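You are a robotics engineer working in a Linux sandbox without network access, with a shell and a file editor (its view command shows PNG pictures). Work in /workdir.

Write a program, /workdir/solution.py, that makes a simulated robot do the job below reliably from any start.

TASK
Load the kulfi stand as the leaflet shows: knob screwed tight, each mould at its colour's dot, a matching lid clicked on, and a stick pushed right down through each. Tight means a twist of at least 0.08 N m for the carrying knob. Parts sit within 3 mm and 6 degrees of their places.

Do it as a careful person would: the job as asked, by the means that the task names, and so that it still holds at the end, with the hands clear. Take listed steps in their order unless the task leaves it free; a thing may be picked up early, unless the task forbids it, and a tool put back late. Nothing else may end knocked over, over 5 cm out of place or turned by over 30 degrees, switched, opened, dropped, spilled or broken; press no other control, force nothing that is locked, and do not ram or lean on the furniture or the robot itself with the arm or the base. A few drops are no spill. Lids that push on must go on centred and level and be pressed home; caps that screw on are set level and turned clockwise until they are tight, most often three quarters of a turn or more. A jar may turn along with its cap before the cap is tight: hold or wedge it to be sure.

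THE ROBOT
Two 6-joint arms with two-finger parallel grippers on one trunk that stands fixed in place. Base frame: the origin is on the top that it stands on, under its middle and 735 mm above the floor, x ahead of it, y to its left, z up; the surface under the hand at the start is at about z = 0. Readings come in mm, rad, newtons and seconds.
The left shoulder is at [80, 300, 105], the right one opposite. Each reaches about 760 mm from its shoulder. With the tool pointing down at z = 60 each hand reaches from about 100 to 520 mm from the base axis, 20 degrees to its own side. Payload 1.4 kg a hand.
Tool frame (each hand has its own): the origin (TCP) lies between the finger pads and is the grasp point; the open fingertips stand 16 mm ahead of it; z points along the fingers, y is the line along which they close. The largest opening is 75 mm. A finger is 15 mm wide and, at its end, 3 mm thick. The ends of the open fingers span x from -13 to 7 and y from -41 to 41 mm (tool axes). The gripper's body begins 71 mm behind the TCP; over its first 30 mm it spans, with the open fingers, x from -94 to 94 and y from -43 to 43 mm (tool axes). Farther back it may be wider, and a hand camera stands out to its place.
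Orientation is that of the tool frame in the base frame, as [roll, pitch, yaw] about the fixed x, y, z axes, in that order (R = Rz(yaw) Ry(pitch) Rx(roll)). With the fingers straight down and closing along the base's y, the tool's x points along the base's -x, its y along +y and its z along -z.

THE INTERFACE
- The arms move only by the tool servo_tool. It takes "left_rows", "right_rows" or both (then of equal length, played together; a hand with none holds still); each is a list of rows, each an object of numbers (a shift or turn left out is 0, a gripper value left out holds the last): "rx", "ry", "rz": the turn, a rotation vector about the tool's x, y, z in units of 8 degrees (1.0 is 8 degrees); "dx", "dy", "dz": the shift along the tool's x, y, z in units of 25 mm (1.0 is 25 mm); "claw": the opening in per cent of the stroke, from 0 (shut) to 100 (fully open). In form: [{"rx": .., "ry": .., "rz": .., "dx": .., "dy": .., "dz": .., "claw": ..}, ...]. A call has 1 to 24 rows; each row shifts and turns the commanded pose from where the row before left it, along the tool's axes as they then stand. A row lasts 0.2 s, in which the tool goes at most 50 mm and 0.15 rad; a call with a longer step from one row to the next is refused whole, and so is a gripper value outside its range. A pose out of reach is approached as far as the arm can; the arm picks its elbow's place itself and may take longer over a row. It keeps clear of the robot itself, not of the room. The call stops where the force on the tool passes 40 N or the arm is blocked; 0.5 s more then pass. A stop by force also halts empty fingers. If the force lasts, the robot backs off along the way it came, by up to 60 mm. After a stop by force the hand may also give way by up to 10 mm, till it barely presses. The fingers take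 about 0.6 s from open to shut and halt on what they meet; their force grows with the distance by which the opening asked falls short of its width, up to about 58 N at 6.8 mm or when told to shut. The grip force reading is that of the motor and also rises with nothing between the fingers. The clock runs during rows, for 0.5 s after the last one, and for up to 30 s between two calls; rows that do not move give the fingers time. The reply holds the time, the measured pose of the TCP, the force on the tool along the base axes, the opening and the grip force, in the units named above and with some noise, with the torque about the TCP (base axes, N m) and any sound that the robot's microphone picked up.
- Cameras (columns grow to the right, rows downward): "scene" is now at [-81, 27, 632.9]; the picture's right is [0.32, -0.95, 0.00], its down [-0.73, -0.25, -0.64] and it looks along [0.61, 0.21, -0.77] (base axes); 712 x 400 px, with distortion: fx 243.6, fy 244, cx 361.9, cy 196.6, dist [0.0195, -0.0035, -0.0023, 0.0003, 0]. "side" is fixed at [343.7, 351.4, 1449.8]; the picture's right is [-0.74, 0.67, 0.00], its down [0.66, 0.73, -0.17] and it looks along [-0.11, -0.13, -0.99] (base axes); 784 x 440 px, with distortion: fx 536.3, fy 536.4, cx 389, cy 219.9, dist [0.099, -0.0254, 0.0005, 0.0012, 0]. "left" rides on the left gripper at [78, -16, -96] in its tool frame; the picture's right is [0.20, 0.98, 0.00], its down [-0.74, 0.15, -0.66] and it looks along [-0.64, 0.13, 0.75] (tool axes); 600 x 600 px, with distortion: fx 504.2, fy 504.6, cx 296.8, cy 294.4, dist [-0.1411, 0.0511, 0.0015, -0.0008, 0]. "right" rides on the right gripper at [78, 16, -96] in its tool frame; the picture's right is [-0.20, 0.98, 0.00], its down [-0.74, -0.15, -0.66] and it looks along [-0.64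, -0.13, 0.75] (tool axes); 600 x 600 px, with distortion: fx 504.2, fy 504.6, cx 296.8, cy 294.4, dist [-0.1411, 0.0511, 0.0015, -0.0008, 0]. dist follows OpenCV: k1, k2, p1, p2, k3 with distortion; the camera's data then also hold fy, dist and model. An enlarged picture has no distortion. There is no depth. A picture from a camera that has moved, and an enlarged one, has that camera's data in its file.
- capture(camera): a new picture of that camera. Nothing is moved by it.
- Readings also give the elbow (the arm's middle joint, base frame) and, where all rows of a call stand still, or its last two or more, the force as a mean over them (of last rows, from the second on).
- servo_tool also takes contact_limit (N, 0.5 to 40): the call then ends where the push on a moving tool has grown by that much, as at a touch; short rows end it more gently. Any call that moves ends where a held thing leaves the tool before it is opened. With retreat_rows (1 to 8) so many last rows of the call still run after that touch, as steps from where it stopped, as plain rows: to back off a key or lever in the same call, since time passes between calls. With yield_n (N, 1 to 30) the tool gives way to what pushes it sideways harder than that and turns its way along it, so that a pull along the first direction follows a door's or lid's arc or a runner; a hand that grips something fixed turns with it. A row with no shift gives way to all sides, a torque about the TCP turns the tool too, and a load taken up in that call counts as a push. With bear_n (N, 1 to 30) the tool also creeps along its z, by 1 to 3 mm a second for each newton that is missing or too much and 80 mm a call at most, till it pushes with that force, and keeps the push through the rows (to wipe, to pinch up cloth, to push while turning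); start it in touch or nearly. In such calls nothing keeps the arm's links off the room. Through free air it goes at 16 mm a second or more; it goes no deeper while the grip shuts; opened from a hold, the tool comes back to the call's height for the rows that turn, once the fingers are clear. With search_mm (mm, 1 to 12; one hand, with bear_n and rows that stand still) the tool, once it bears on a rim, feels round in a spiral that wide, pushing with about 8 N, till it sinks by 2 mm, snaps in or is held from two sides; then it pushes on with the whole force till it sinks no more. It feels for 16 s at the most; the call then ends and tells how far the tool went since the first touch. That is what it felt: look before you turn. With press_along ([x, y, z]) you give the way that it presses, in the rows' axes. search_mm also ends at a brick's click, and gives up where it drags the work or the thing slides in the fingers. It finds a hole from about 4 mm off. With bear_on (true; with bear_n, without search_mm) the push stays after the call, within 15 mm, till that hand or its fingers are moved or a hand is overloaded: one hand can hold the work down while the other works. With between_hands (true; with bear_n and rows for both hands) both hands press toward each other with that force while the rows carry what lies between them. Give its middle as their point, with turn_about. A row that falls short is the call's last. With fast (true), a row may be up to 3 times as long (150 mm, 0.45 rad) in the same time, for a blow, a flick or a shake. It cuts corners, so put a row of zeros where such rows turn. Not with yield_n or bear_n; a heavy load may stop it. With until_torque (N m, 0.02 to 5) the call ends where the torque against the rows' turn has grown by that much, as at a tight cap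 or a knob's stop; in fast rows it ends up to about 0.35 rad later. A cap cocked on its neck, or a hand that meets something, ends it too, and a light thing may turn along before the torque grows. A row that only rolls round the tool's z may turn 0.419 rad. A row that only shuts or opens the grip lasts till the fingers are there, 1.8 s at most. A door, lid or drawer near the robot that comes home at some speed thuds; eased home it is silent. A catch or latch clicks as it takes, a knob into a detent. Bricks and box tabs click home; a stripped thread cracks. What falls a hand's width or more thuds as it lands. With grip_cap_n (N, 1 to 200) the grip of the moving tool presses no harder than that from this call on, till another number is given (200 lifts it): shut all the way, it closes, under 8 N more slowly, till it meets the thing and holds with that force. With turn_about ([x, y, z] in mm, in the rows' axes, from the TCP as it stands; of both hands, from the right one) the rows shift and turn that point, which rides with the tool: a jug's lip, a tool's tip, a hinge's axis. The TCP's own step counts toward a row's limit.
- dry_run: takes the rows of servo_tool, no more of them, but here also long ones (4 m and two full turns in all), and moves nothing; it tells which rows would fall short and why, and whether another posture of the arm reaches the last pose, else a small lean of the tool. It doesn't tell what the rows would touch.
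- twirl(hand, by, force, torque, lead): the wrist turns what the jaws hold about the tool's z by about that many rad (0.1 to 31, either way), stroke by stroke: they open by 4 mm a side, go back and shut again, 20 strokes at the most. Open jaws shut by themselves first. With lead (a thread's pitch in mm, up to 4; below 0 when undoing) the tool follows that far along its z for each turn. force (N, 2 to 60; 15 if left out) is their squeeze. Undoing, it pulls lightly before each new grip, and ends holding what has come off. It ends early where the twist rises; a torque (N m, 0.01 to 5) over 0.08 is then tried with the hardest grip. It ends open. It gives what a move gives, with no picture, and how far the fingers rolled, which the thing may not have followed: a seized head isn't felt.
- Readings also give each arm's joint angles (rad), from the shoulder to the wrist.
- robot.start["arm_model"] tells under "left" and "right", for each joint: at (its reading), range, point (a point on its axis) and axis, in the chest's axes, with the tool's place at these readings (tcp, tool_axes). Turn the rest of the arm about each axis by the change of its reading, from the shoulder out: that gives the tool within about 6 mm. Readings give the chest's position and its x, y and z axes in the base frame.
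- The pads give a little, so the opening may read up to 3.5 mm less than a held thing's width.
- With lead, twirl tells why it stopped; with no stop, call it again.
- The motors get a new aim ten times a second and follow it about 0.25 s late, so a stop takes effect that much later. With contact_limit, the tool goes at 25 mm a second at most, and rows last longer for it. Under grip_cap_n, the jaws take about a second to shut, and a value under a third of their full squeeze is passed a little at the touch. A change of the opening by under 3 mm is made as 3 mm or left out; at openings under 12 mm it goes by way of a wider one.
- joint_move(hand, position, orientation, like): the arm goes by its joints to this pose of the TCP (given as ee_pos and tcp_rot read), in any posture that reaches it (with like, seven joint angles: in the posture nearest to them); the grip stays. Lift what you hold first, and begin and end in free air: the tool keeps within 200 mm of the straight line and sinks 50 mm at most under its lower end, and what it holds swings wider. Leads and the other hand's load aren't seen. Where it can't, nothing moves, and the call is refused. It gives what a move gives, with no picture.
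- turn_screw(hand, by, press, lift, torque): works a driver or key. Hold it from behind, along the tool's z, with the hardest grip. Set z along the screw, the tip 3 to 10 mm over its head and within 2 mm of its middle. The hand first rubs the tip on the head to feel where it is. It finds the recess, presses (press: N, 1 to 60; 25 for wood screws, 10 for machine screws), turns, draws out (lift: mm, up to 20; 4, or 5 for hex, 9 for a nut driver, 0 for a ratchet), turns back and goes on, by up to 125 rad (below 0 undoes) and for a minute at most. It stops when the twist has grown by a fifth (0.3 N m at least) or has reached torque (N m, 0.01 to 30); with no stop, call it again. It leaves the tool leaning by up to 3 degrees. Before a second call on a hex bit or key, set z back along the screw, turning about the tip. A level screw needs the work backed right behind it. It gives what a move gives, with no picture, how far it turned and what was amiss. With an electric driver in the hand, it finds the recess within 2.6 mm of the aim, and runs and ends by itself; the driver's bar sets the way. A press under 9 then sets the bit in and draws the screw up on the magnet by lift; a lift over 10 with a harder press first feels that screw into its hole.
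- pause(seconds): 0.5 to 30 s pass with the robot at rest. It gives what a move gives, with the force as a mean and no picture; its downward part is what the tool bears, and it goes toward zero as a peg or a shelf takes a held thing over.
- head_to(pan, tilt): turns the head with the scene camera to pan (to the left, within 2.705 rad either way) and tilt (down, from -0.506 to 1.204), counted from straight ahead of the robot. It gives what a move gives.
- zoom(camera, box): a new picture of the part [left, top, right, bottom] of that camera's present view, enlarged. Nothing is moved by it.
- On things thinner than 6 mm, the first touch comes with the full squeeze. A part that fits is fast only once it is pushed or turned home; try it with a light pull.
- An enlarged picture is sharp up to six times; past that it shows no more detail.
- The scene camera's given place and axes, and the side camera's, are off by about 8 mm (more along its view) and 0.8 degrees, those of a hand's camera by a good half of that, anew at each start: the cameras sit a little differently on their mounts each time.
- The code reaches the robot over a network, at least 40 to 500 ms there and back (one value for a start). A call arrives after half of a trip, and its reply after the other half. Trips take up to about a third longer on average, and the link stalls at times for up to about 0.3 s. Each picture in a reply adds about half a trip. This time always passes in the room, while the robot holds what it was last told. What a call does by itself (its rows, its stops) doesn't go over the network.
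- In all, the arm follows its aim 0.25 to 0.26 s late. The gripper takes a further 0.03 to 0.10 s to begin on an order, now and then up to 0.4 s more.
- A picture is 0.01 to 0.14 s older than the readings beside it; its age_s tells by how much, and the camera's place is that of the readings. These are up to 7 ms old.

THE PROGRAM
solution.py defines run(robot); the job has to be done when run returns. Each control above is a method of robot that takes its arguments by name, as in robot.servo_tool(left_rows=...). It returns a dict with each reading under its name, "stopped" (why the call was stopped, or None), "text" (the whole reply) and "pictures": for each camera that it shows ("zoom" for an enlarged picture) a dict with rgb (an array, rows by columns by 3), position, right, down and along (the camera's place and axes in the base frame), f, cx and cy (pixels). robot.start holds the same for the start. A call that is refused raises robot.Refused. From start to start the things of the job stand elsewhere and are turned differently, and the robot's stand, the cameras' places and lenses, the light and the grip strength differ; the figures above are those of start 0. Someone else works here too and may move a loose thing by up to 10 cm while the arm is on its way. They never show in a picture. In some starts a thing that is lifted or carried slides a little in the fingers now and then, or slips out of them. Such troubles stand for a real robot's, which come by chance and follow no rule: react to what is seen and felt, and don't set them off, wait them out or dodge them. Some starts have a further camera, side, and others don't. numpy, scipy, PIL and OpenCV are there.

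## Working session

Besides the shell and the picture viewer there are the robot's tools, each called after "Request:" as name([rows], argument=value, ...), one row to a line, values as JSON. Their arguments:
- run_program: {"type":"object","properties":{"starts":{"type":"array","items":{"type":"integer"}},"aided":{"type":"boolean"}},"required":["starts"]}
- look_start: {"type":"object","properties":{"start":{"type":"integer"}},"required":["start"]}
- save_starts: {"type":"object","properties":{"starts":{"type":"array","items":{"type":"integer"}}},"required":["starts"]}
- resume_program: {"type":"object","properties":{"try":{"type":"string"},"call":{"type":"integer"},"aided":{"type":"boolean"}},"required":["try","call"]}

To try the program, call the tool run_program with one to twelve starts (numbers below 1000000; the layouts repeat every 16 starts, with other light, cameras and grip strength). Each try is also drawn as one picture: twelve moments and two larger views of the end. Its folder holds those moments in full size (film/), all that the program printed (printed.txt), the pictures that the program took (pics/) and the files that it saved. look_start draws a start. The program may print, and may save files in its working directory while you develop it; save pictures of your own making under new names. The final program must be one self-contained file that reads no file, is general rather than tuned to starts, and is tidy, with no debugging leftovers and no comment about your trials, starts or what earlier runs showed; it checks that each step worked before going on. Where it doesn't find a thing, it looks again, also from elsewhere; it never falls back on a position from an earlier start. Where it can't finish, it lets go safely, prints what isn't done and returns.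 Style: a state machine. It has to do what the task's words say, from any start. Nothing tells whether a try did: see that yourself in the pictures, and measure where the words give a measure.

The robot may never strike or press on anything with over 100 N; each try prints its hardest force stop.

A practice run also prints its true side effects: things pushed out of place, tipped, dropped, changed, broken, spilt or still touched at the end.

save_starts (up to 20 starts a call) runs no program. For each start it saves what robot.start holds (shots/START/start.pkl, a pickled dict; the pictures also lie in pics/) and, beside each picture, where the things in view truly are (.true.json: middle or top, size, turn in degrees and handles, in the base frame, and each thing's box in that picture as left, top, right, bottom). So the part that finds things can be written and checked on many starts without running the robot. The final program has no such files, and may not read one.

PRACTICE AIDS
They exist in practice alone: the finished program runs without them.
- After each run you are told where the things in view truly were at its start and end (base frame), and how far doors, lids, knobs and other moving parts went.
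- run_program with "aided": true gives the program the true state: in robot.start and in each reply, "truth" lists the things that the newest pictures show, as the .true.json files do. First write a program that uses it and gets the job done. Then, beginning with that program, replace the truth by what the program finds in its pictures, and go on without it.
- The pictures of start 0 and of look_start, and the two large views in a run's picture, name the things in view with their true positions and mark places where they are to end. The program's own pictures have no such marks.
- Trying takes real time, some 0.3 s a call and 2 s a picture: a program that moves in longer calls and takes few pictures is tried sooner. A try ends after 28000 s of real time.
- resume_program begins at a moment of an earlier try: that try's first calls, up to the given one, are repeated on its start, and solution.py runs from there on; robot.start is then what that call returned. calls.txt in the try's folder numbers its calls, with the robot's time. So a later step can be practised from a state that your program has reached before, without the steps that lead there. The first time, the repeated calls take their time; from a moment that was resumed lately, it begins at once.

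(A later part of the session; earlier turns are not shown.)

Request:
run_program(starts=[65,67,69,70,72,73,74,78,79], aided=true)

```text
start 65: the program ran to its end; ended at 1531 s after 1031 calls; force stops 0; side effects: none; picture: runs/030_start65/film.png
truly, at the start (base frame, mm): pista kulfi mould middle [288.0, 505.0, 57.0], turned -90.0 degrees; bamboo stick middle [208.0, -285.0, 70.0], turned -90.0 degrees; mango kulfi mould middle [213.0, 425.0, 57.0], turned -90.0 degrees; bamboo stick middle [278.0, -285.0, 70.0], turned -90.0 degrees; rose kulfi mould middle [363.0, 505.0, 57.0], turned -90.0 degrees; bamboo stick middle [348.0, -285.0, 70.0], turned -90.0 degrees; pista kulfi mould middle [363.0, 425.0, 57.0], turned -90.0 degrees; bamboo stick middle [228.0, -335.0, 70.0], turned -90.0 degrees; mango kulfi mould middle [123.0, 486.0, 16.0], turned -80.0 degrees; bamboo stick middle [298.0, -335.0, 70.0], turned -90.0 degrees; rose kulfi mould middle [288.0, 425.0, 57.0], turned -90.0 degrees; bamboo stick middle [368.0, -335.0, 70.0], turned -90.0 degrees; carrying knob middle [373.0, -20.0, 29.0], turned -90.0 degrees; mould lid middle [296.0, 200.0, 20.0], turned 51.0 degrees; mould lid middle [367.0, 335.0, 21.0], turned -90.0 degrees; mould lid middle [194.0, 335.0, 21.0], turned 22.0 degrees
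truly, at the end (base frame, mm): pista kulfi mould middle [280.0, -204.0, 63.0], turned -180.0 degrees; bamboo stick middle [339.0, -108.0, 101.0], turned -40.0 degrees; mango kulfi mould middle [225.0, -104.0, 63.0], turned 73.0 degrees; bamboo stick middle [337.0, -173.0, 101.0], turned 1.0 degrees; rose kulfi mould middle [223.0, -170.0, 63.0], turned 136.0 degrees; bamboo stick middle [279.0, -204.0, 101.0], turned -33.0 degrees; pista kulfi mould middle [284.0, -72.0, 63.0], turned 172.0 degrees; bamboo stick middle [283.0, -73.0, 101.0], turned -1.0 degrees; mango kulfi mould middle [338.0, -173.0, 63.0], turned -7.0 degrees; bamboo stick middle [226.0, -103.0, 101.0], turned -27.0 degrees; rose kulfi mould middle [339.0, -107.0, 63.0], turned 106.0 degrees; bamboo stick middle [223.0, -170.0, 101.0], turned -35.0 degrees; carrying knob middle [281.0, -139.0, 147.0], turned -107.0 degrees; mould lid middle [284.0, -72.0, 107.0], turned 135.0 degrees; mould lid middle [225.0, -104.0, 107.0], turned 111.0 degrees; mould lid middle [339.0, -107.0, 107.0], turned -152.0 degrees
The kulfi stand is loaded.

start 67: the program ran to its end; ended at 1669 s after 1090 calls; force stops 0; side effects: none; picture: runs/030_start67/film.png
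truly, at the start (base frame, mm): pista kulfi mould middle [288.0, 455.0, 57.0], turned -90.0 degrees; bamboo stick middle [208.0, -335.0, 70.0], turned -90.0 degrees; mango kulfi mould middle [213.0, 375.0, 57.0], turned -90.0 degrees; bamboo stick middle [278.0, -335.0, 70.0], turned -90.0 degrees; rose kulfi mould middle [363.0, 455.0, 57.0], turned -90.0 degrees; bamboo stick middle [348.0, -335.0, 70.0], turned -90.0 degrees; pista kulfi mould middle [363.0, 375.0, 57.0], turned -90.0 degrees; bamboo stick middle [228.0, -385.0, 70.0], turned -90.0 degrees; mango kulfi mould middle [213.0, 455.0, 57.0], turned -90.0 degrees; bamboo stick middle [298.0, -385.0, 70.0], turned -90.0 degrees; rose kulfi mould middle [288.0, 375.0, 57.0], turned -90.0 degrees; carrying knob middle [373.0, -70.0, 29.0], turned -90.0 degrees; mould lid middle [297.0, 146.0, 18.0], turned 88.0 degrees; mould lid middle [367.0, 285.0, 21.0], turned -90.0 degrees; mould lid middle [186.0, 299.0, 21.0], turned 162.0 degrees; mould lid middle [367.0, 200.0, 21.0], turned -90.0 degrees
truly, at the end (base frame, mm): pista kulfi mould middle [275.0, -254.0, 63.0], turned 161.0 degrees; bamboo stick middle [340.0, -157.0, 101.0], turned -34.0 degrees; mango kulfi mould middle [336.0, -224.0, 63.0], turned 17.0 degrees; bamboo stick middle [336.0, -224.0, 101.0], turned -43.0 degrees; rose kulfi mould middle [221.0, -217.0, 63.0], turned 111.0 degrees; bamboo stick middle [224.0, -151.0, 101.0], turned -31.0 degrees; pista kulfi mould middle [285.0, -121.0, 63.0], turned 169.0 degrees; bamboo stick middle [285.0, -121.0, 101.0], turned -9.0 degrees; mango kulfi mould middle [225.0, -151.0, 63.0], turned 58.0 degrees; bamboo stick middle [274.0, -254.0, 101.0], turned -58.0 degrees; rose kulfi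 mould middle [340.0, -158.0, 63.0], turned 104.0 degrees; bamboo stick middle [221.0, -216.0, 101.0], turned -46.0 degrees; carrying knob middle [280.0, -187.0, 147.0], turned -109.0 degrees; mould lid middle [285.0, -121.0, 107.0], turned 88.0 degrees; mould lid middle [225.0, -151.0, 107.0], turned -167.0 degrees; mould lid middle [221.0, -217.0, 107.0], turned 9.0 degrees
fetch: the orange lid is not seen where it was
The kulfi stand is loaded.

start 69: the program ran to its end; ended at 1604 s after 1163 calls; force stops 0; side effects: none; picture: runs/030_start69/film.png
truly, at the start (base frame, mm): pista kulfi mould middle [257.0, 451.0, 57.0], turned -88.0 degrees; bamboo stick middle [208.0, -335.0, 70.0], turned -90.0 degrees; mango kulfi mould middle [185.0, 369.0, 57.0], turned -88.0 degrees; bamboo stick middle [278.0, -335.0, 70.0], turned -90.0 degrees; rose kulfi mould middle [332.0, 453.0, 57.0], turned -88.0 degrees; bamboo stick middle [348.0, -335.0, 70.0], turned -90.0 degrees; pista kulfi mould middle [335.0, 373.0, 57.0], turned -88.0 degrees; bamboo stick middle [228.0, -385.0, 70.0], turned -90.0 degrees; mango kulfi mould middle [182.0, 449.0, 57.0], turned -88.0 degrees; bamboo stick middle [298.0, -385.0, 70.0], turned -90.0 degrees; rose kulfi mould middle [260.0, 371.0, 57.0], turned -88.0 degrees; bamboo stick middle [368.0, -385.0, 70.0], turned -90.0 degrees; carrying knob middle [373.0, -70.0, 29.0], turned -90.0 degrees; mould lid middle [247.0, 144.0, 19.0], turned -71.0 degrees; mould lid middle [342.0, 283.0, 21.0], turned -88.0 degrees; mould lid middle [184.0, 279.0, 21.0], turned -88.0 degrees
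truly, at the end (base frame, mm): pista kulfi mould middle [283.0, -255.0, 63.0], turned 146.0 degrees; bamboo stick middle [341.0, -155.0, 101.0], turned -36.0 degrees; mango kulfi mould middle [340.0, -223.0, 63.0], turned 23.0 degrees; bamboo stick middle [284.0, -123.0, 101.0], turned 21.0 degrees; rose kulfi mould middle [225.0, -221.0, 63.0], turned 139.0 degrees; bamboo stick middle [225.0, -155.0, 101.0], turned -61.0 degrees; pista kulfi mould middle [284.0, -122.0, 63.0], turned -173.0 degrees; bamboo stick middle [340.0, -224.0, 101.0], turned -54.0 degrees; mango kulfi mould middle [226.0, -155.0, 63.0], turned 67.0 degrees; bamboo stick middle [283.0, -255.0, 101.0], turned -59.0 degrees; rose kulfi mould middle [341.0, -156.0, 63.0], turned 123.0 degrees; bamboo stick middle [225.0, -222.0, 101.0], turned -53.0 degrees; carrying knob middle [283.0, -189.0, 147.0], turned -106.0 degrees; mould lid middle [284.0, -122.0, 107.0], turned -61.0 degrees; mould lid middle [226.0, -155.0, 107.0], turned -123.0 degrees; mould lid middle [341.0, -156.0, 107.0], turned 116.0 degrees
fetch: the orange mould slipped out of the fingers
insert: the green mould slipped out of the fingers
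fetch: the orange lid is not seen where it was
The kulfi stand is loaded.

start 70: the program ran to its end; ended at 1886 s after 1067 calls; force stops 0; side effects: none; picture: runs/030_start70/film.png
truly, at the start (base frame, mm): pista kulfi mould middle [238.0, 505.0, 57.0], turned -90.0 degrees; bamboo stick middle [158.0, -285.0, 70.0], turned -90.0 degrees; mango kulfi mould middle [163.0, 425.0, 57.0], turned -90.0 degrees; bamboo stick middle [228.0, -285.0, 70.0], turned -90.0 degrees; rose kulfi mould middle [313.0, 505.0, 57.0], turned -90.0 degrees; bamboo stick middle [298.0, -285.0, 70.0], turned -90.0 degrees; pista kulfi mould middle [313.0, 425.0, 57.0], turned -90.0 degrees; bamboo stick middle [178.0, -335.0, 70.0], turned -90.0 degrees; mango kulfi mould middle [163.0, 505.0, 57.0], turned -90.0 degrees; bamboo stick middle [248.0, -335.0, 70.0], turned -90.0 degrees; rose kulfi mould middle [238.0, 425.0, 57.0], turned -90.0 degrees; bamboo stick middle [318.0, -335.0, 70.0], turned -90.0 degrees; carrying knob middle [323.0, -20.0, 29.0], turned -90.0 degrees; mould lid middle [272.0, 241.0, 21.0], turned -179.0 degrees; mould lid middle [317.0, 335.0, 21.0], turned -90.0 degrees; mould lid middle [159.0, 335.0, 21.0], turned -90.0 degrees
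truly, at the end (base frame, mm): pista kulfi mould middle [225.0, -205.0, 63.0], turned 155.0 degrees; bamboo stick middle [290.0, -110.0, 101.0], turned -72.0 degrees; mango kulfi mould middle [286.0, -175.0, 63.0], turned -177.0 degrees; bamboo stick middle [285.0, -176.0, 101.0], turned 12.0 degrees; rose kulfi mould middle [171.0, -168.0, 63.0], turned 130.0 degrees; bamboo stick middle [225.0, -205.0, 101.0], turned -8.0 degrees; pista kulfi mould middle [236.0, -72.0, 63.0], turned 175.0 degrees; bamboo stick middle [236.0, -73.0, 101.0], turned 14.0 degrees; mango kulfi mould middle [177.0, -102.0, 63.0], turned -147.0 degrees; bamboo stick middle [177.0, -102.0, 101.0], turned -12.0 degrees; rose kulfi mould middle [291.0, -109.0, 63.0], turned 93.0 degrees; bamboo stick middle [170.0, -169.0, 101.0], turned -23.0 degrees; carrying knob middle [231.0, -139.0, 147.0], turned -93.0 degrees; mould lid middle [225.0, -205.0, 107.0], turned 126.0 degrees; mould lid middle [177.0, -102.0, 107.0], turned -115.0 degrees; mould lid middle [291.0, -110.0, 107.0], turned 64.0 degrees
The kulfi stand is loaded.

start 72: the program ran to its end; ended at 1531 s after 1077 calls; force stops 0; side effects: none; picture: runs/030_start72/film.png
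truly, at the start (base frame, mm): pista kulfi mould middle [284.0, 495.0, 57.0], turned -90.0 degrees; bamboo stick middle [208.0, -285.0, 70.0], turned -90.0 degrees; mango kulfi mould middle [209.0, 414.0, 57.0], turned -90.0 degrees; bamboo stick middle [278.0, -285.0, 70.0], turned -90.0 degrees; rose kulfi mould middle [359.0, 496.0, 57.0], turned -90.0 degrees; bamboo stick middle [348.0, -285.0, 70.0], turned -90.0 degrees; pista kulfi mould middle [359.0, 416.0, 57.0], turned -90.0 degrees; bamboo stick middle [228.0, -335.0, 70.0], turned -90.0 degrees; mango kulfi mould middle [209.0, 494.0, 57.0], turned -90.0 degrees; bamboo stick middle [298.0, -335.0, 70.0], turned -90.0 degrees; rose kulfi mould middle [284.0, 415.0, 57.0], turned -90.0 degrees; bamboo stick middle [368.0, -335.0, 70.0], turned -90.0 degrees; carrying knob middle [373.0, -20.0, 29.0], turned -90.0 degrees; mould lid middle [293.0, 211.0, 21.0], turned 173.0 degrees; mould lid middle [364.0, 326.0, 21.0], turned -90.0 degrees; mould lid middle [163.0, 338.0, 19.0], turned -71.0 degrees
truly, at the end (base frame, mm): pista kulfi mould middle [282.0, -205.0, 63.0], turned 160.0 degrees; bamboo stick middle [340.0, -106.0, 101.0], turned -42.0 degrees; mango kulfi mould middle [339.0, -173.0, 63.0], turned 46.0 degrees; bamboo stick middle [339.0, -173.0, 101.0], turned -36.0 degrees; rose kulfi mould middle [224.0, -173.0, 63.0], turned 140.0 degrees; bamboo stick middle [282.0, -206.0, 101.0], turned -18.0 degrees; pista kulfi mould middle [283.0, -73.0, 63.0], turned 173.0 degrees; bamboo stick middle [283.0, -74.0, 101.0], turned -2.0 degrees; mango kulfi mould middle [226.0, -107.0, 63.0], turned 60.0 degrees; bamboo stick middle [226.0, -107.0, 101.0], turned -33.0 degrees; rose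 kulfi mould middle [340.0, -106.0, 63.0], turned 113.0 degrees; bamboo stick middle [224.0, -173.0, 101.0], turned -45.0 degrees; carrying knob middle [282.0, -139.0, 147.0], turned -69.0 degrees; mould lid middle [283.0, -73.0, 107.0], turned 113.0 degrees; mould lid middle [226.0, -107.0, 107.0], turned 105.0 degrees; mould lid middle [340.0, -106.0, 107.0], turned -90.0 degrees
fetch: something is in the way of the left hand
The kulfi stand is loaded.

start 73: the program ran to its end; ended at 1797 s after 1160 calls; force stops 0; side effects: none; picture: runs/030_start73/film.png
truly, at the start (base frame, mm): pista kulfi mould middle [288.0, 455.0, 57.0], turned -90.0 degrees; bamboo stick middle [208.0, -335.0, 70.0], turned -90.0 degrees; mango kulfi mould middle [213.0, 375.0, 57.0], turned -90.0 degrees; bamboo stick middle [278.0, -335.0, 70.0], turned -90.0 degrees; rose kulfi mould middle [363.0, 455.0, 57.0], turned -90.0 degrees; bamboo stick middle [348.0, -335.0, 70.0], turned -90.0 degrees; pista kulfi mould middle [363.0, 375.0, 57.0], turned -90.0 degrees; bamboo stick middle [228.0, -385.0, 70.0], turned -90.0 degrees; mango kulfi mould middle [127.0, 433.0, 16.0], turned 115.0 degrees; bamboo stick middle [298.0, -385.0, 70.0], turned -90.0 degrees; rose kulfi mould middle [288.0, 375.0, 57.0], turned -90.0 degrees; bamboo stick middle [368.0, -385.0, 70.0], turned -90.0 degrees; carrying knob middle [373.0, -70.0, 29.0], turned -90.0 degrees; mould lid middle [288.0, 200.0, 21.0], turned -90.0 degrees; mould lid middle [363.0, 307.0, 21.0], turned 80.0 degrees; mould lid middle [209.0, 285.0, 21.0], turned -90.0 degrees
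truly, at the end (base frame, mm): pista kulfi mould middle [282.0, -255.0, 63.0], turned -159.0 degrees; bamboo stick middle [341.0, -157.0, 101.0], turned -40.0 degrees; mango kulfi mould middle [339.0, -223.0, 63.0], turned 65.0 degrees; bamboo stick middle [283.0, -123.0, 101.0], turned -27.0 degrees; rose kulfi mould middle [225.0, -221.0, 63.0], turned 159.0 degrees; bamboo stick middle [224.0, -156.0, 101.0], turned -66.0 degrees; pista kulfi mould middle [283.0, -123.0, 63.0], turned -151.0 degrees; bamboo stick middle [338.0, -223.0, 101.0], turned -20.0 degrees; mango kulfi mould middle [225.0, -156.0, 63.0], turned -115.0 degrees; bamboo stick middle [283.0, -255.0, 101.0], turned -54.0 degrees; rose kulfi mould middle [340.0, -157.0, 63.0], turned 142.0 degrees; bamboo stick middle [225.0, -222.0, 101.0], turned -54.0 degrees; carrying knob middle [282.0, -189.0, 147.0], turned -106.0 degrees; mould lid middle [283.0, -123.0, 107.0], turned -173.0 degrees; mould lid middle [225.0, -156.0, 107.0], turned 35.0 degrees; mould lid middle [340.0, -157.0, 107.0], turned 99.0 degrees
fetch: something is in the way of the right hand
fetch: something is in the way of the right hand
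fetch: something is in the way of the right hand
fetch: something is in the way of the right hand
The kulfi stand is loaded.

start 74: the program ran to its end; ended at 1418 s after 1000 calls; force stops 0; side effects: none; picture: runs/030_start74/film.png
truly, at the start (base frame, mm): pista kulfi mould middle [288.0, 455.0, 57.0], turned -90.0 degrees; bamboo stick middle [208.0, -335.0, 70.0], turned -90.0 degrees; mango kulfi mould middle [213.0, 375.0, 57.0], turned -90.0 degrees; bamboo stick middle [278.0, -335.0, 70.0], turned -90.0 degrees; rose kulfi mould middle [363.0, 455.0, 57.0], turned -90.0 degrees; bamboo stick middle [348.0, -335.0, 70.0], turned -90.0 degrees; pista kulfi mould middle [363.0, 375.0, 57.0], turned -90.0 degrees; bamboo stick middle [228.0, -385.0, 70.0], turned -90.0 degrees; mango kulfi mould middle [127.0, 474.0, 16.0], turned -62.0 degrees; bamboo stick middle [298.0, -385.0, 70.0], turned -90.0 degrees; rose kulfi mould middle [288.0, 375.0, 57.0], turned -90.0 degrees; carrying knob middle [373.0, -70.0, 29.0], turned -90.0 degrees; mould lid middle [279.0, 184.0, 21.0], turned -70.0 degrees; mould lid middle [367.0, 285.0, 21.0], turned -90.0 degrees; mould lid middle [183.0, 311.0, 21.0], turned 175.0 degrees; mould lid middle [367.0, 200.0, 21.0], turned -90.0 degrees
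truly, at the end (base frame, mm): pista kulfi mould middle [268.0, -248.0, 63.0], turned 158.0 degrees; bamboo stick middle [337.0, -157.0, 101.0], turned -48.0 degrees; mango kulfi mould middle [225.0, -142.0, 63.0], turned 44.0 degrees; bamboo stick middle [328.0, -223.0, 101.0], turned 4.0 degrees; rose kulfi mould middle [215.0, -207.0, 63.0], turned 106.0 degrees; bamboo stick middle [267.0, -248.0, 101.0], turned -79.0 degrees; pista kulfi mould middle [286.0, -117.0, 63.0], turned 165.0 degrees; bamboo stick middle [287.0, -117.0, 101.0], turned -8.0 degrees; mango kulfi mould middle [329.0, -223.0, 63.0], turned -147.0 degrees; bamboo stick middle [224.0, -142.0, 101.0], turned -24.0 degrees; rose kulfi mould middle [337.0, -158.0, 63.0], turned 98.0 degrees; bamboo stick middle [216.0, -207.0, 101.0], turned -44.0 degrees; carrying knob middle [276.0, -183.0, 147.0], turned -113.0 degrees; mould lid middle [286.0, -117.0, 107.0], turned -71.0 degrees; mould lid middle [225.0, -142.0, 107.0], turned 98.0 degrees; mould lid middle [337.0, -158.0, 107.0], turned -42.0 degrees
The kulfi stand is loaded.

start 78: the program ran to its end; ended at 1632 s after 1022 calls; force stops 0; side effects: none; picture: runs/030_start78/film.png
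truly, at the start (base frame, mm): pista kulfi mould middle [288.0, 455.0, 57.0], turned -90.0 degrees; bamboo stick middle [208.0, -335.0, 70.0], turned -90.0 degrees; mango kulfi mould middle [213.0, 375.0, 57.0], turned -90.0 degrees; bamboo stick middle [278.0, -335.0, 70.0], turned -90.0 degrees; rose kulfi mould middle [363.0, 455.0, 57.0], turned -90.0 degrees; bamboo stick middle [348.0, -335.0, 70.0], turned -90.0 degrees; pista kulfi mould middle [363.0, 375.0, 57.0], turned -90.0 degrees; bamboo stick middle [228.0, -385.0, 70.0], turned -90.0 degrees; mango kulfi mould middle [213.0, 455.0, 57.0], turned -90.0 degrees; bamboo stick middle [298.0, -385.0, 70.0], turned -90.0 degrees; rose kulfi mould middle [288.0, 375.0, 57.0], turned -90.0 degrees; carrying knob middle [373.0, -70.0, 29.0], turned -90.0 degrees; mould lid middle [258.0, 157.0, 21.0], turned -95.0 degrees; mould lid middle [367.0, 285.0, 21.0], turned -90.0 degrees; mould lid middle [209.0, 285.0, 21.0], turned -90.0 degrees; mould lid middle [367.0, 200.0, 21.0], turned -90.0 degrees
truly, at the end (base frame, mm): pista kulfi mould middle [280.0, -255.0, 63.0], turned 171.0 degrees; bamboo stick middle [341.0, -157.0, 101.0], turned -35.0 degrees; mango kulfi mould middle [339.0, -224.0, 63.0], turned 28.0 degrees; bamboo stick middle [338.0, -224.0, 101.0], turned 6.0 degrees; rose kulfi mould middle [223.0, -220.0, 63.0], turned 119.0 degrees; bamboo stick middle [280.0, -255.0, 101.0], turned -26.0 degrees; pista kulfi mould middle [286.0, -122.0, 63.0], turned 179.0 degrees; bamboo stick middle [286.0, -122.0, 101.0], turned -4.0 degrees; mango kulfi mould middle [226.0, -154.0, 63.0], turned 50.0 degrees; bamboo stick middle [226.0, -155.0, 101.0], turned -30.0 degrees; rose kulfi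 mould middle [341.0, -157.0, 63.0], turned 114.0 degrees; bamboo stick middle [223.0, -220.0, 101.0], turned -45.0 degrees; carrying knob middle [283.0, -189.0, 147.0], turned -107.0 degrees; mould lid middle [286.0, -122.0, 107.0], turned -72.0 degrees; mould lid middle [226.0, -154.0, 107.0], turned 111.0 degrees; mould lid middle [341.0, -157.0, 107.0], turned 105.0 degrees
The kulfi stand is loaded.

start 79: the program ran to its end; ended at 1546 s after 1051 calls; force stops 0; side effects: none; picture: runs/030_start79/film.png
truly, at the start (base frame, mm): pista kulfi mould middle [276.0, 455.0, 57.0], turned -88.0 degrees; bamboo stick middle [208.0, -335.0, 70.0], turned -90.0 degrees; mango kulfi mould middle [204.0, 372.0, 57.0], turned -88.0 degrees; bamboo stick middle [278.0, -335.0, 70.0], turned -90.0 degrees; rose kulfi mould middle [351.0, 458.0, 57.0], turned -88.0 degrees; bamboo stick middle [348.0, -335.0, 70.0], turned -90.0 degrees; pista kulfi mould middle [354.0, 378.0, 57.0], turned -88.0 degrees; bamboo stick middle [228.0, -385.0, 70.0], turned -90.0 degrees; mango kulfi mould middle [202.0, 452.0, 57.0], turned -88.0 degrees; bamboo stick middle [298.0, -385.0, 70.0], turned -90.0 degrees; rose kulfi mould middle [279.0, 375.0, 57.0], turned -88.0 degrees; bamboo stick middle [368.0, -385.0, 70.0], turned -90.0 degrees; carrying knob middle [373.0, -70.0, 29.0], turned -90.0 degrees; mould lid middle [286.0, 200.0, 21.0], turned -88.0 degrees; mould lid middle [361.0, 288.0, 21.0], turned -88.0 degrees; mould lid middle [204.0, 282.0, 21.0], turned -88.0 degrees
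truly, at the end (base frame, mm): pista kulfi mould middle [281.0, -255.0, 63.0], turned -180.0 degrees; bamboo stick middle [343.0, -160.0, 101.0], turned -45.0 degrees; mango kulfi mould middle [339.0, -225.0, 63.0], turned 30.0 degrees; bamboo stick middle [287.0, -123.0, 101.0], turned 8.0 degrees; rose kulfi mould middle [225.0, -219.0, 63.0], turned 112.0 degrees; bamboo stick middle [228.0, -154.0, 101.0], turned -61.0 degrees; pista kulfi mould middle [287.0, -123.0, 63.0], turned -170.0 degrees; bamboo stick middle [338.0, -225.0, 101.0], turned -53.0 degrees; mango kulfi mould middle [228.0, -153.0, 63.0], turned 73.0 degrees; bamboo stick middle [281.0, -256.0, 101.0], turned -58.0 degrees; rose kulfi mould middle [342.0, -159.0, 63.0], turned 120.0 degrees; bamboo stick middle [225.0, -219.0, 101.0], turned -47.0 degrees; carrying knob middle [283.0, -189.0, 147.0], turned -108.0 degrees; mould lid middle [287.0, -123.0, 107.0], turned -140.0 degrees; mould lid middle [228.0, -153.0, 107.0], turned 118.0 degrees; mould lid middle [342.0, -159.0, 107.0], turned -172.0 degrees
The kulfi stand is loaded.
```

```bash
cd /workdir; for s in 72 73; do grep -n "TROUBLE" runs/030_start$s/log.txt | cut -c1-100; done; for s in 65 67 69 70 72 73 74 78 79; do echo $s $(grep "truth bamboo" runs/030_start$s/log.txt | awk '$NF+0>=2 && $7+0<75' | wc -l); done; grep "truth bamboo" runs/030_start65/log.txt | head -3
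```

```text
1273:549|864 TROUBLE something is in the way of the left hand
596:259|512 TROUBLE something is in the way of the right hand
632:280|544 TROUBLE something is in the way of the right hand
1265:544|950 TROUBLE something is in the way of the right hand
1314:565|985 TROUBLE something is in the way of the right hand
65 0
67 0
69 0
70 0
72 0
73 0
74 0
78 0
79 0
233|454      truth bamboo stick (277.0, -285.0, 70.0) 0 
234|458      truth bamboo stick (207.0, -285.0, 70.0) 0 
234|458      truth bamboo stick (347.0, -285.0, 70.0) 0 
```

View /workdir/runs/030_start73/film.png

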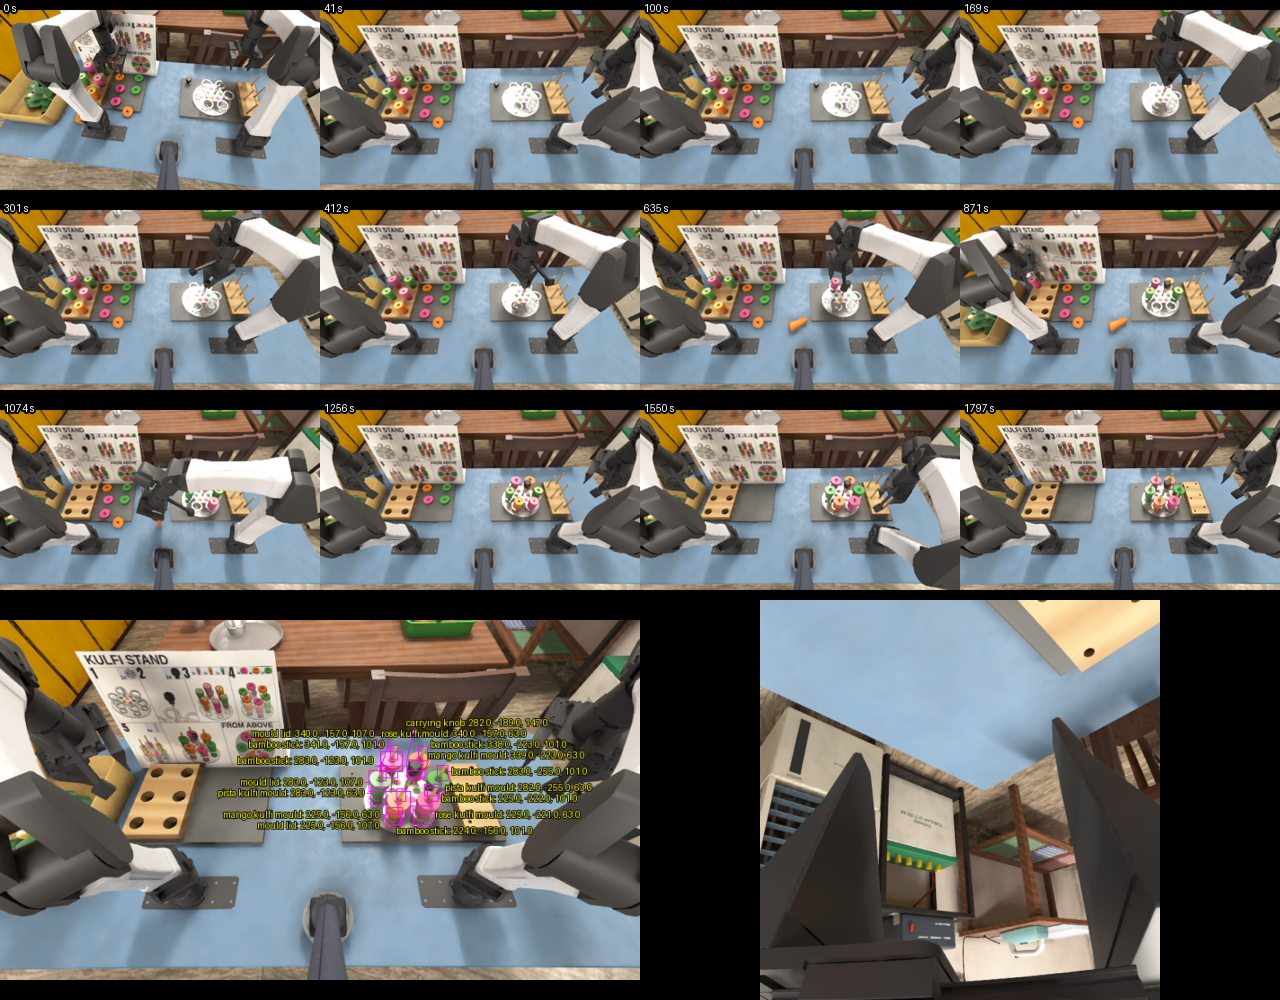

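```bash
cd /workdir && awk -F'|' '($1>=236 && $1<=260) || ($1>=538 && $1<=545) || ($1>=566 && $1<=600)' runs/030_start73/log.txt | grep -v "see .*False" | cut -c1-175 | grep -v "truth bamboo" | head -150
```

```text
236|468    servo l 1 {'grip_cap_n': 30} [113.0, 431.8, 21.2] F [1.8, -2.3, 1.5] T [0.01, 0.07, 0.04] o 38.2 26.2  
236|468      truth mango kulfi mould (128.0, 432.0, 16.0) 84 
237|472    servo l 12 {'contact_limit': 22} [110.3, 428.8, 65.4] F [0.6, -0.8, -1.3] T [0.02, -0.04, -0.02] o 38.2 25.4  
237|472      truth mango kulfi mould (124.0, 430.0, 63.0) 90 
238|472 see orange mould True sup 0.78 [168.64 451.14  65.3 ] lean 88.79 d [1.18 1.38 3.07]
238|472 hold [-0.78  0.3  -0.64] [ 53.08  -1.83 -21.48]
238|472 plan_rest 83.5 313.56
239|477    servo l 6  [187.6, 464.6, 125.9] F [-4.6, -2.0, -7.0] T [0.05, -0.11, -0.09] o 38.2 26.4  
239|477      truth mango kulfi mould (200.0, 461.0, 125.0) 100 
240|479    servo l 9  [276.4, 335.9, 156.1] F [1.1, 3.2, 0.7] T [-0.08, 0.01, -0.05] o 38.2 25.8  
240|479      truth mango kulfi mould (287.0, 332.0, 156.0) 96 
241|484    servo l 19  [150.9, 32.0, 41.2] F [3.6, -4.4, 1.8] T [0.09, 0.1, -0.07] o 38.2 25.9  
241|484      truth mango kulfi mould (162.0, 26.0, 38.0) 84 
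242|484      truth mango kulfi mould (162.0, 26.0, 37.0) 84 
242|484 see orange mould True sup 0.79 [184.76 -16.31  33.62] lean 83.08 d [-1.14  0.22 -0.31]
242|484 hold [-0.   -0.6  -0.57] [ 53.03  -1.85 -21.63]
242|484 settle [ -1.35  -2.26 -15.7 ] 0.46
243|486    servo l 4  [150.0, 29.4, 25.1] F [0.6, -1.5, 1.5] T [0.1, 0.04, 0.04] o 38.2 25.9  
243|486      truth mango kulfi mould (161.0, 23.0, 22.0) 84 
243|486 settle [-1.02  0.49  0.24] 0.32
244|487    servo l 3 {'contact_limit': 22} [148.6, 30.7, 20.7] F [1.0, 1.2, 2.4] T [-0.14, 0.1, -0.05] o 38.2 25.8  
244|487      truth mango kulfi mould (160.0, 24.0, 17.0) 84 
245|488    servo l 1  [153.1, 33.2, 21.2] F [-0.2, 1.9, 3.6] T [0.0, -0.02, -0.03] o 51.0 0.1  
245|488      truth mango kulfi mould (160.0, 24.0, 16.0) 83 
246|491    servo l 9 {'contact_limit': 22} [150.8, 30.9, 55.1] F [0.5, -0.8, -1.7] T [-0.01, -0.07, -0.01] o 51.2 0.1  
247|491 see orange mould True sup 0.79 [181.71 -18.02  12.52] lean 83.08 d [-0.21 -0.13 -0.63]
248|494    servo l 7  [254.8, 105.0, 163.0] F [-5.9, 2.1, -5.9] T [-0.04, -0.15, 0.12] o 51.2 0.1  
249|497    servo l 13  [233.8, 421.9, 204.4] F [2.1, -0.5, -4.7] T [0.07, -0.11, 0.03] o 51.2 0.1  
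249|497 plan_grip orange mould cost 396.27 (18, 0, 54, 16)
250|501    servo r 12  [336.6, -200.3, 156.7] F [-2.5, -2.1, -0.6] T [0.03, 0.06, -0.02] o 47.5 0.1  
251|505    servo r 14  [172.0, -8.5, 52.9] F [0.3, -4.0, 0.0] T [0.04, -0.02, -0.03] o 47.5 0.0  
252|505 see orange mould True sup 0.9 [179.52 -15.93  12.71] lean 82.99 d [-2.42  1.95  0.25]
253|505    dry_r r 1  None F None T None o None None  every row is in reach
253|505 settle [ -1.82   2.23 -11.34] 0.94
254|506    servo r 3  [169.5, -5.5, 44.1] F [0.2, -0.6, 1.3] T [-0.04, 0.02, -0.03] o 47.5 0.1  
254|506 settle [ 0.45 -0.34 -2.9 ] 0.55
255|509    servo r 8 {'contact_limit': 22} [170.7, -5.6, 19.3] F [-0.3, 1.8, 5.3] T [0.01, 0.15, -0.12] o 47.2 0.1  
256|509 see orange mould True sup 0.88 [180.66 -15.45  12.79] lean 81.92 d [1.21 0.39 0.92]
256|509 take off [-2.04 -0.57  5.12]
256|509 settle [ 0.65 -0.01 -5.62] 1.45
257|510    servo r 1  [170.7, -5.7, 19.0] F [-1.9, 5.3, 7.7] T [-0.17, 0.15, -0.11] o 47.2 0.0  
257|510 settle [ 0.43  0.25 -5.43] 0.7
258|511    servo r 1  [170.5, -5.6, 18.4] F [-2.7, -0.4, 7.3] T [0.09, 0.11, -0.08] o 47.5 0.6  
259|512    servo r 4 {'contact_limit': 0.5} [170.1, -8.1, 22.0] F [-0.4, -6.7, 0.1] T [-0.01, -0.08, 0.1] o 47.5 0.1 stopped in row 2 (right hand): the force on the tool chang
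259|512 TROUBLE something is in the way of the right hand
259|512 STATE recover rss 337 peak 366 cpu 57
260|516    servo r 15 {'contact_limit': 22} [171.4, -8.1, 84.8] F [-0.5, 1.4, -1.3] T [0.01, -0.01, 0.02] o 47.5 0.0  
538|943    dry_r r 3  None F None T None o None None  every row is in reach
538|943 settle [ -0.45  -0.6  -13.18] 0.67
539|945    servo r 3  [170.5, -5.6, 42.9] F [0.3, -0.5, 1.3] T [-0.06, 0.03, 0.01] o 48.7 0.0  
539|945 settle [-0.37 -0.25 -1.85] 0.37
540|947    servo r 7 {'contact_limit': 22} [170.2, -5.8, 19.3] F [0.4, 4.7, 6.1] T [-0.15, 0.23, -0.12] o 48.5 0.1  
541|947 see orange mould True sup 0.86 [179.57 -15.17  12.7 ] lean 82.79 d [-0.21  0.81  0.21]
541|947 take off [-3.01 -0.08  4.83]
541|947 settle [-0.1   0.35 -5.7 ] 0.28
542|948    servo r 1  [170.5, -5.8, 19.0] F [-0.8, 3.7, 6.1] T [-0.08, 0.22, -0.13] o 48.5 0.0  
542|948 settle [-0.47  0.63 -5.74] 0.28
543|949    servo r 1  [170.9, -5.9, 18.3] F [-0.5, 2.0, 8.4] T [-0.11, 0.27, -0.17] o 48.5 0.2  
544|950    servo r 4 {'contact_limit': 0.5} [170.8, -8.1, 21.8] F [0.0, -0.5, -0.1] T [-0.1, -0.01, -0.03] o 48.7 0.1 stopped in row 2 (right hand): the force on the tool chan
544|950 TROUBLE something is in the way of the right hand
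544|950 STATE recover rss 337 peak 366 cpu 101
545|954    servo r 15 {'contact_limit': 22} [171.7, -6.2, 84.5] F [0.2, -0.7, -1.4] T [0.06, 0.01, 0.0] o 48.7 0.2  
566|989    servo r 18 {'contact_limit': 22} [172.5, -3.4, 100.3] F [0.1, 2.1, 0.6] T [0.0, -0.02, -0.04] o 46.6 0.1  
567|993    servo r 14  [362.6, -244.5, 216.7] F [1.3, 2.2, 1.2] T [-0.06, 0.0, -0.05] o 46.6 0.1  
568|996    servo r 12  [231.7, -415.4, 202.1] F [0.6, 2.4, 0.5] T [-0.1, 0.1, 0.02] o 46.6 0.0  
569|996 see stand sup 0.63 [ 281.47 -189.48   64.72] lean 0.48
569|996 STATE check rss 337 peak 366 cpu 106
570|999    servo r 9  [231.8, -178.0, 213.7] F [-0.7, 2.2, 1.5] T [-0.13, 0.03, -0.11] o 74.8 0.0  
571|999 see register 0.70 yaw 0.17 sup 0.64 [ 0.07 -2.57  0.49] lean 0.04 d [ 0.65 -1.84  0.28]
572|1002    servo r 7  [233.3, -209.5, 214.6] F [1.4, 2.5, 2.6] T [-0.04, 0.0, -0.11] o 74.8 0.0  
573|1002 see register 0.70 yaw -0.15 sup 0.69 [ 0.58  1.11 -0.25] lean 0.04 d [ 0.08  0.44 -0.14]
574|1004    servo r 7  [255.4, -231.2, 213.9] F [-1.2, 0.5, -2.3] T [0.04, 0.06, -0.08] o 74.8 0.0  
575|1004 see register 0.72 yaw 0.07 sup 0.71 [-0.4   1.09 -0.28] lean 0.04 d [-0.24  1.46 -0.03]
575|1004 see pink mould True sup 0.76 [ 339.9  -160.45   16.9 ] lean 0.89 d [ 0.45 -1.72 -0.08]
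575|1004 see pink mould True sup 0.8 [ 339.14 -158.64   16.99] lean 1.07 d [-0.18  0.11  0.  ]
575|1004 audit pink mould 2 (0.8008077150280769, -0.45593637095991824, 0.018945479300506267)
575|1004 see green mould True sup 0.7 [ 282.93 -126.27   16.51] lean 1.03 d [ 0.23 -1.89 -0.04]
575|1004 see green mould True sup 0.65 [ 283.77 -125.75   16.14] lean 0.81 d [ 0.84 -1.03 -0.41]
575|1004 see green mould True sup 0.78 [ 283.55 -124.83   16.24] lean 0.85 d [ 0.25  0.26 -0.31]
575|1004 audit green mould 3 (1.5560454019638368, -1.1686381511778308, 0.014854736667027843)
575|1004 see green mould True sup 0.65 [ 282.97 -256.34   17.07] lean 0.96 d [ 0.08 -1.7   0.38]
575|1004 see green mould True sup 0.79 [ 282.89 -256.76   16.32] lean 1.0 d [ 0.4  -1.6  -0.36]
575|1004 audit green mould 2 (2.241465084342449, -1.1157665878554752, 0.017908054818792925)
575|1004 see orange mould True sup 0.7 [ 341.17 -225.33   16.21] lean 0.62 d [ 0.5  -1.74 -0.64]
575|1004 see orange mould True sup 0.7 [ 341.05 -223.74   16.2 ] lean 0.69 d [ 0.36  0.1  -0.64]
575|1004 audit orange mould 2 (2.773845038508255, -1.2375231798167476, 0.011253080154891461)
575|1004 see knob True sup 0.83 [ 283.37 -192.38  129.79] lean 0.1 d [ 0.24 -2.21  0.37]
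575|1004 see knob True sup 0.8 [ 283.67 -191.74  129.36] lean 0.06 d [ 0.57 -1.54 -0.06]
575|1004 see knob True sup 0.73 [ 283.26 -189.92  129.11] lean 0.19 d [ 0.19  0.31 -0.31]
575|1004 audit knob 3 (1.7518413197716554, 0.07575360859473079, 0.0016926894555570925)
575|1004 STATE choose rss 337 peak 366 cpu 108
575|1004 STATE fetch rss 337 peak 366 cpu 108
575|1004 plan_grip orange mould cost 435.92 (18, 7, 60, 16)
576|1009    servo r 4  [268.5, -179.9, 202.4] F [1.9, 2.4, 3.5] T [-0.1, 0.04, 0.03] o 46.8 0.0  
577|1012    servo r 11  [169.2, -3.0, 58.7] F [-2.2, -12.1, -0.5] T [0.13, -0.11, -0.04] o 46.8 0.0  
578|1012 see orange mould True sup 0.92 [179.92 -16.21  13.03] lean 83.16 d [ 0.19 -1.15  1.24]
579|1012    dry_r r 1  None F None T None o None None  every row is in reach
579|1012 settle [  0.94  -1.15 -10.69] 0.57
580|1014    servo r 3  [168.8, -3.5, 50.8] F [0.2, -0.6, 1.3] T [-0.04, 0.03, 0.0] o 46.8 0.0  
580|1014 settle [ 0.13  0.15 -2.97] 0.37
581|1016    servo r 8 {'contact_limit': 22} [168.8, -2.7, 21.1] F [0.0, 0.3, 1.6] T [-0.04, -0.02, -0.01] o 46.8 0.2  
582|1016 see orange mould True sup 0.83 [180.91 -15.56  12.91] lean 83.3 d [ 1.23  0.8  -0.23]
582|1016 take off [ 0.52 -0.67  1.49]
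582|1016 settle [ 1.06 -0.69 -1.14] 0.49
583|1018    servo r 1  [169.9, -3.5, 19.2] F [-1.1, -3.2, 0.2] T [0.07, 0.0, -0.01] o 46.8 0.3  
583|1018 settle [0.19 0.64 0.51] 0.45
584|1019    servo r 1 {'grip_cap_n': 30} [169.4, -3.8, 19.2] F [-0.8, -0.4, 2.5] T [0.03, -0.02, 0.02] o 34.6 26.3  
584|1019      truth mango kulfi mould (159.0, 24.0, 17.0) 83 
585|1022    servo r 12 {'contact_limit': 22} [170.6, -1.1, 62.3] F [0.8, 5.2, -1.3] T [-0.02, 0.02, -0.01] o 34.6 26.1  
585|1022      truth mango kulfi mould (161.0, 27.0, 59.0) 84 
586|1022 see orange mould True sup 0.8 [181.11 -13.41  54.46] lean 82.12 d [-0.25 -0.02 -0.49]
586|1022 hold [-0.91 -0.02  7.37] [-49.04   0.27 -29.63]
586|1022 plan_rest 83.5 430.7
587|1027    servo r 7  [149.4, -16.3, 73.4] F [-1.4, -6.0, -3.0] T [0.1, 0.02, 0.06] o 34.6 26.5  
587|1027      truth mango kulfi mould (155.0, 13.0, 73.0) 74 
588|1030    servo r 13  [161.3, 42.8, 50.2] F [1.1, 3.3, -1.1] T [-0.07, 0.0, 0.04] o 34.6 25.2  
588|1030      truth mango kulfi mould (185.0, 45.0, 48.0) 72 
589|1033    servo r 8  [142.3, 34.7, 44.0] F [2.0, 2.4, -1.0] T [0.04, 0.04, 0.05] o 34.6 26.1  
589|1033      truth mango kulfi mould (161.0, 24.0, 37.0) 84 
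590|1033 see orange mould True sup 0.79 [121.81  43.87  32.71] lean 82.61 d [-0.67 -0.31  0.92]
590|1033 hold [-0.37 -0.66  7.07] [-48.66   0.12 -30.25]
590|1033 settle [ -0.44  -1.03 -14.29] 0.92
591|1035    servo r 3  [141.4, 32.9, 32.7] F [-5.4, -4.2, 0.1] T [-0.05, 0.03, -0.01] o 34.6 26.3  
591|1035      truth mango kulfi mould (160.0, 21.0, 26.0) 85 
591|1035 settle [ 0.54  0.21 -3.49] 0.28
592|1036    servo r 1  [142.8, 33.3, 29.5] F [2.0, 4.6, 1.3] T [-0.19, 0.05, -0.04] o 34.6 26.3  
592|1036      truth mango kulfi mould (161.0, 21.0, 22.0) 85 
592|1036 settle [-0.91 -0.27 -0.28] 0.23
593|1037    servo r 3 {'contact_limit': 22} [141.0, 33.3, 25.0] F [-1.2, -3.5, 2.6] T [0.03, -0.15, -0.05] o 34.6 26.2  
593|1037      truth mango kulfi mould (162.0, 22.0, 18.0) 85 
594|1038    servo r 1  [139.4, 30.3, 26.4] F [-0.6, -0.6, 2.2] T [-0.05, -0.11, -0.07] o 47.5 0.0  
594|1038      truth mango kulfi mould (161.0, 21.0, 16.0) 83 
595|1040    servo r 9 {'contact_limit': 22} [139.6, 32.3, 59.1] F [-0.6, -0.3, -1.8] T [0.01, -0.04, -0.03] o 47.7 0.0  
596|1040 see orange mould True sup 0.88 [120.2   42.5   13.09] lean 83.96 d [-0.41 -0.54 -1.1 ]
596|1040 plan_grip orange mould cost 295.37 (81, 0, 60, 16)
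597|1043    servo r 3  [189.0, 3.5, 67.5] F [2.7, 5.2, 0.3] T [-0.02, 0.14, -0.06] o 57.8 0.0  
598|1043 see orange mould True sup 0.88 [122.08  42.76  12.85] lean 82.55 d [1.8  0.38 0.85]
599|1043    dry_r r 3  None F None T None o None None  every row is in reach
599|1043 settle [  4.32  -1.39 -13.4 ] 1.75
600|1045    servo r 3  [195.1, 3.0, 57.1] F [0.0, -0.8, 0.6] T [0.0, 0.08, 0.01] o 57.8 0.1  
600|1045 settle [-2.47 -1.27 -3.23] 0.51
```

```bash
cd /workdir && awk -F'|' '($1>=538 && $1<=550)' runs/030_start72/log.txt | grep -v "see .*False" | cut -c1-175 | grep -v "truth bamboo" | head -50
```

```text
538|851    servo r 10 {'contact_limit': 22} [224.3, -172.7, 129.3] F [-0.2, -0.2, -0.5] T [0.03, -0.01, -0.02] o 53.4 0.1  
538|851 STATE verify rss 334 peak 354 cpu 80
539|851 see register 0.72 yaw 0.14 sup 0.73 [-0.48 -0.68  0.12] lean 0.02 d [-0.03 -0.08  0.15]
539|851 see pink mould True sup 0.74 [ 227.89 -176.54   17.4 ] lean 0.88 d [-0.41 -0.79  0.22]
539|851 seated pink mould True (0.7267725935206631, -0.05949782311152774, 0.014829197408217403)
539|851 STATE choose rss 334 peak 354 cpu 80
539|851 STATE fetch rss 334 peak 354 cpu 80
540|854    servo r 12  [233.1, -415.5, 205.5] F [-3.5, 1.0, -6.4] T [0.0, -0.11, 0.13] o 53.4 0.2  
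540|854 plan_grip pink lid cost 781.98 (7, 12.5, -60, 8)
541|858    servo l 12  [168.4, 329.9, 70.4] F [-1.0, 1.2, 1.6] T [-0.06, -0.07, 0.02] o 56.6 0.1  
542|858 see pink lid True sup 0.94 [171.12 337.26  12.89] lean 23.63 d [ 1.28 -0.45  1.47]
543|858    dry_r l 1  None F None T None o None None  every row is in reach
543|858 settle [  0.07   2.37 -10.19] 1.62
544|860    servo l 3  [166.7, 331.6, 61.7] F [-0.7, -0.1, 1.4] T [-0.01, 0.03, 0.06] o 56.6 0.1  
544|860 settle [ 1.95  0.35 -2.51] 0.57
545|862    servo l 8 {'contact_limit': 22} [168.5, 334.1, 37.3] F [-2.6, -1.6, 5.8] T [-0.13, -0.99, -0.03] o 56.6 0.0  
546|862 see pink lid True sup 0.94 [171.96 337.15  11.91] lean 23.63 d [ 0.85 -0.13 -0.98]
546|862 take off [-4.78  0.59  3.66]
546|862 settle [ 1.82  0.84 -5.72] 0.15
547|863    servo l 1  [168.6, 334.5, 37.4] F [-2.9, -1.4, 11.4] T [-0.21, -1.74, -0.21] o 56.7 0.3  
547|863      truth mould lid (163.0, 338.0, 19.0) 25 
547|863 settle [ 1.33 -0.02 -6.78] 0.32
548|864    servo l 1  [169.3, 334.6, 37.7] F [-2.7, -1.6, 17.7] T [-0.41, -2.26, -0.33] o 56.7 0.4  
549|864    servo l 4 {'contact_limit': 0.5} [165.5, 334.0, 43.2] F [0.9, -0.8, 1.5] T [0.02, 0.18, 0.01] o 56.6 0.0 stopped in row 1 (left hand): the force on the tool changed
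549|864 TROUBLE something is in the way of the left hand
549|864 STATE recover rss 334 peak 354 cpu 81
550|868    servo l 12 {'contact_limit': 22} [168.1, 334.3, 91.4] F [-0.5, -0.5, 0.0] T [0.01, 0.01, 0.07] o 56.6 0.0  
```

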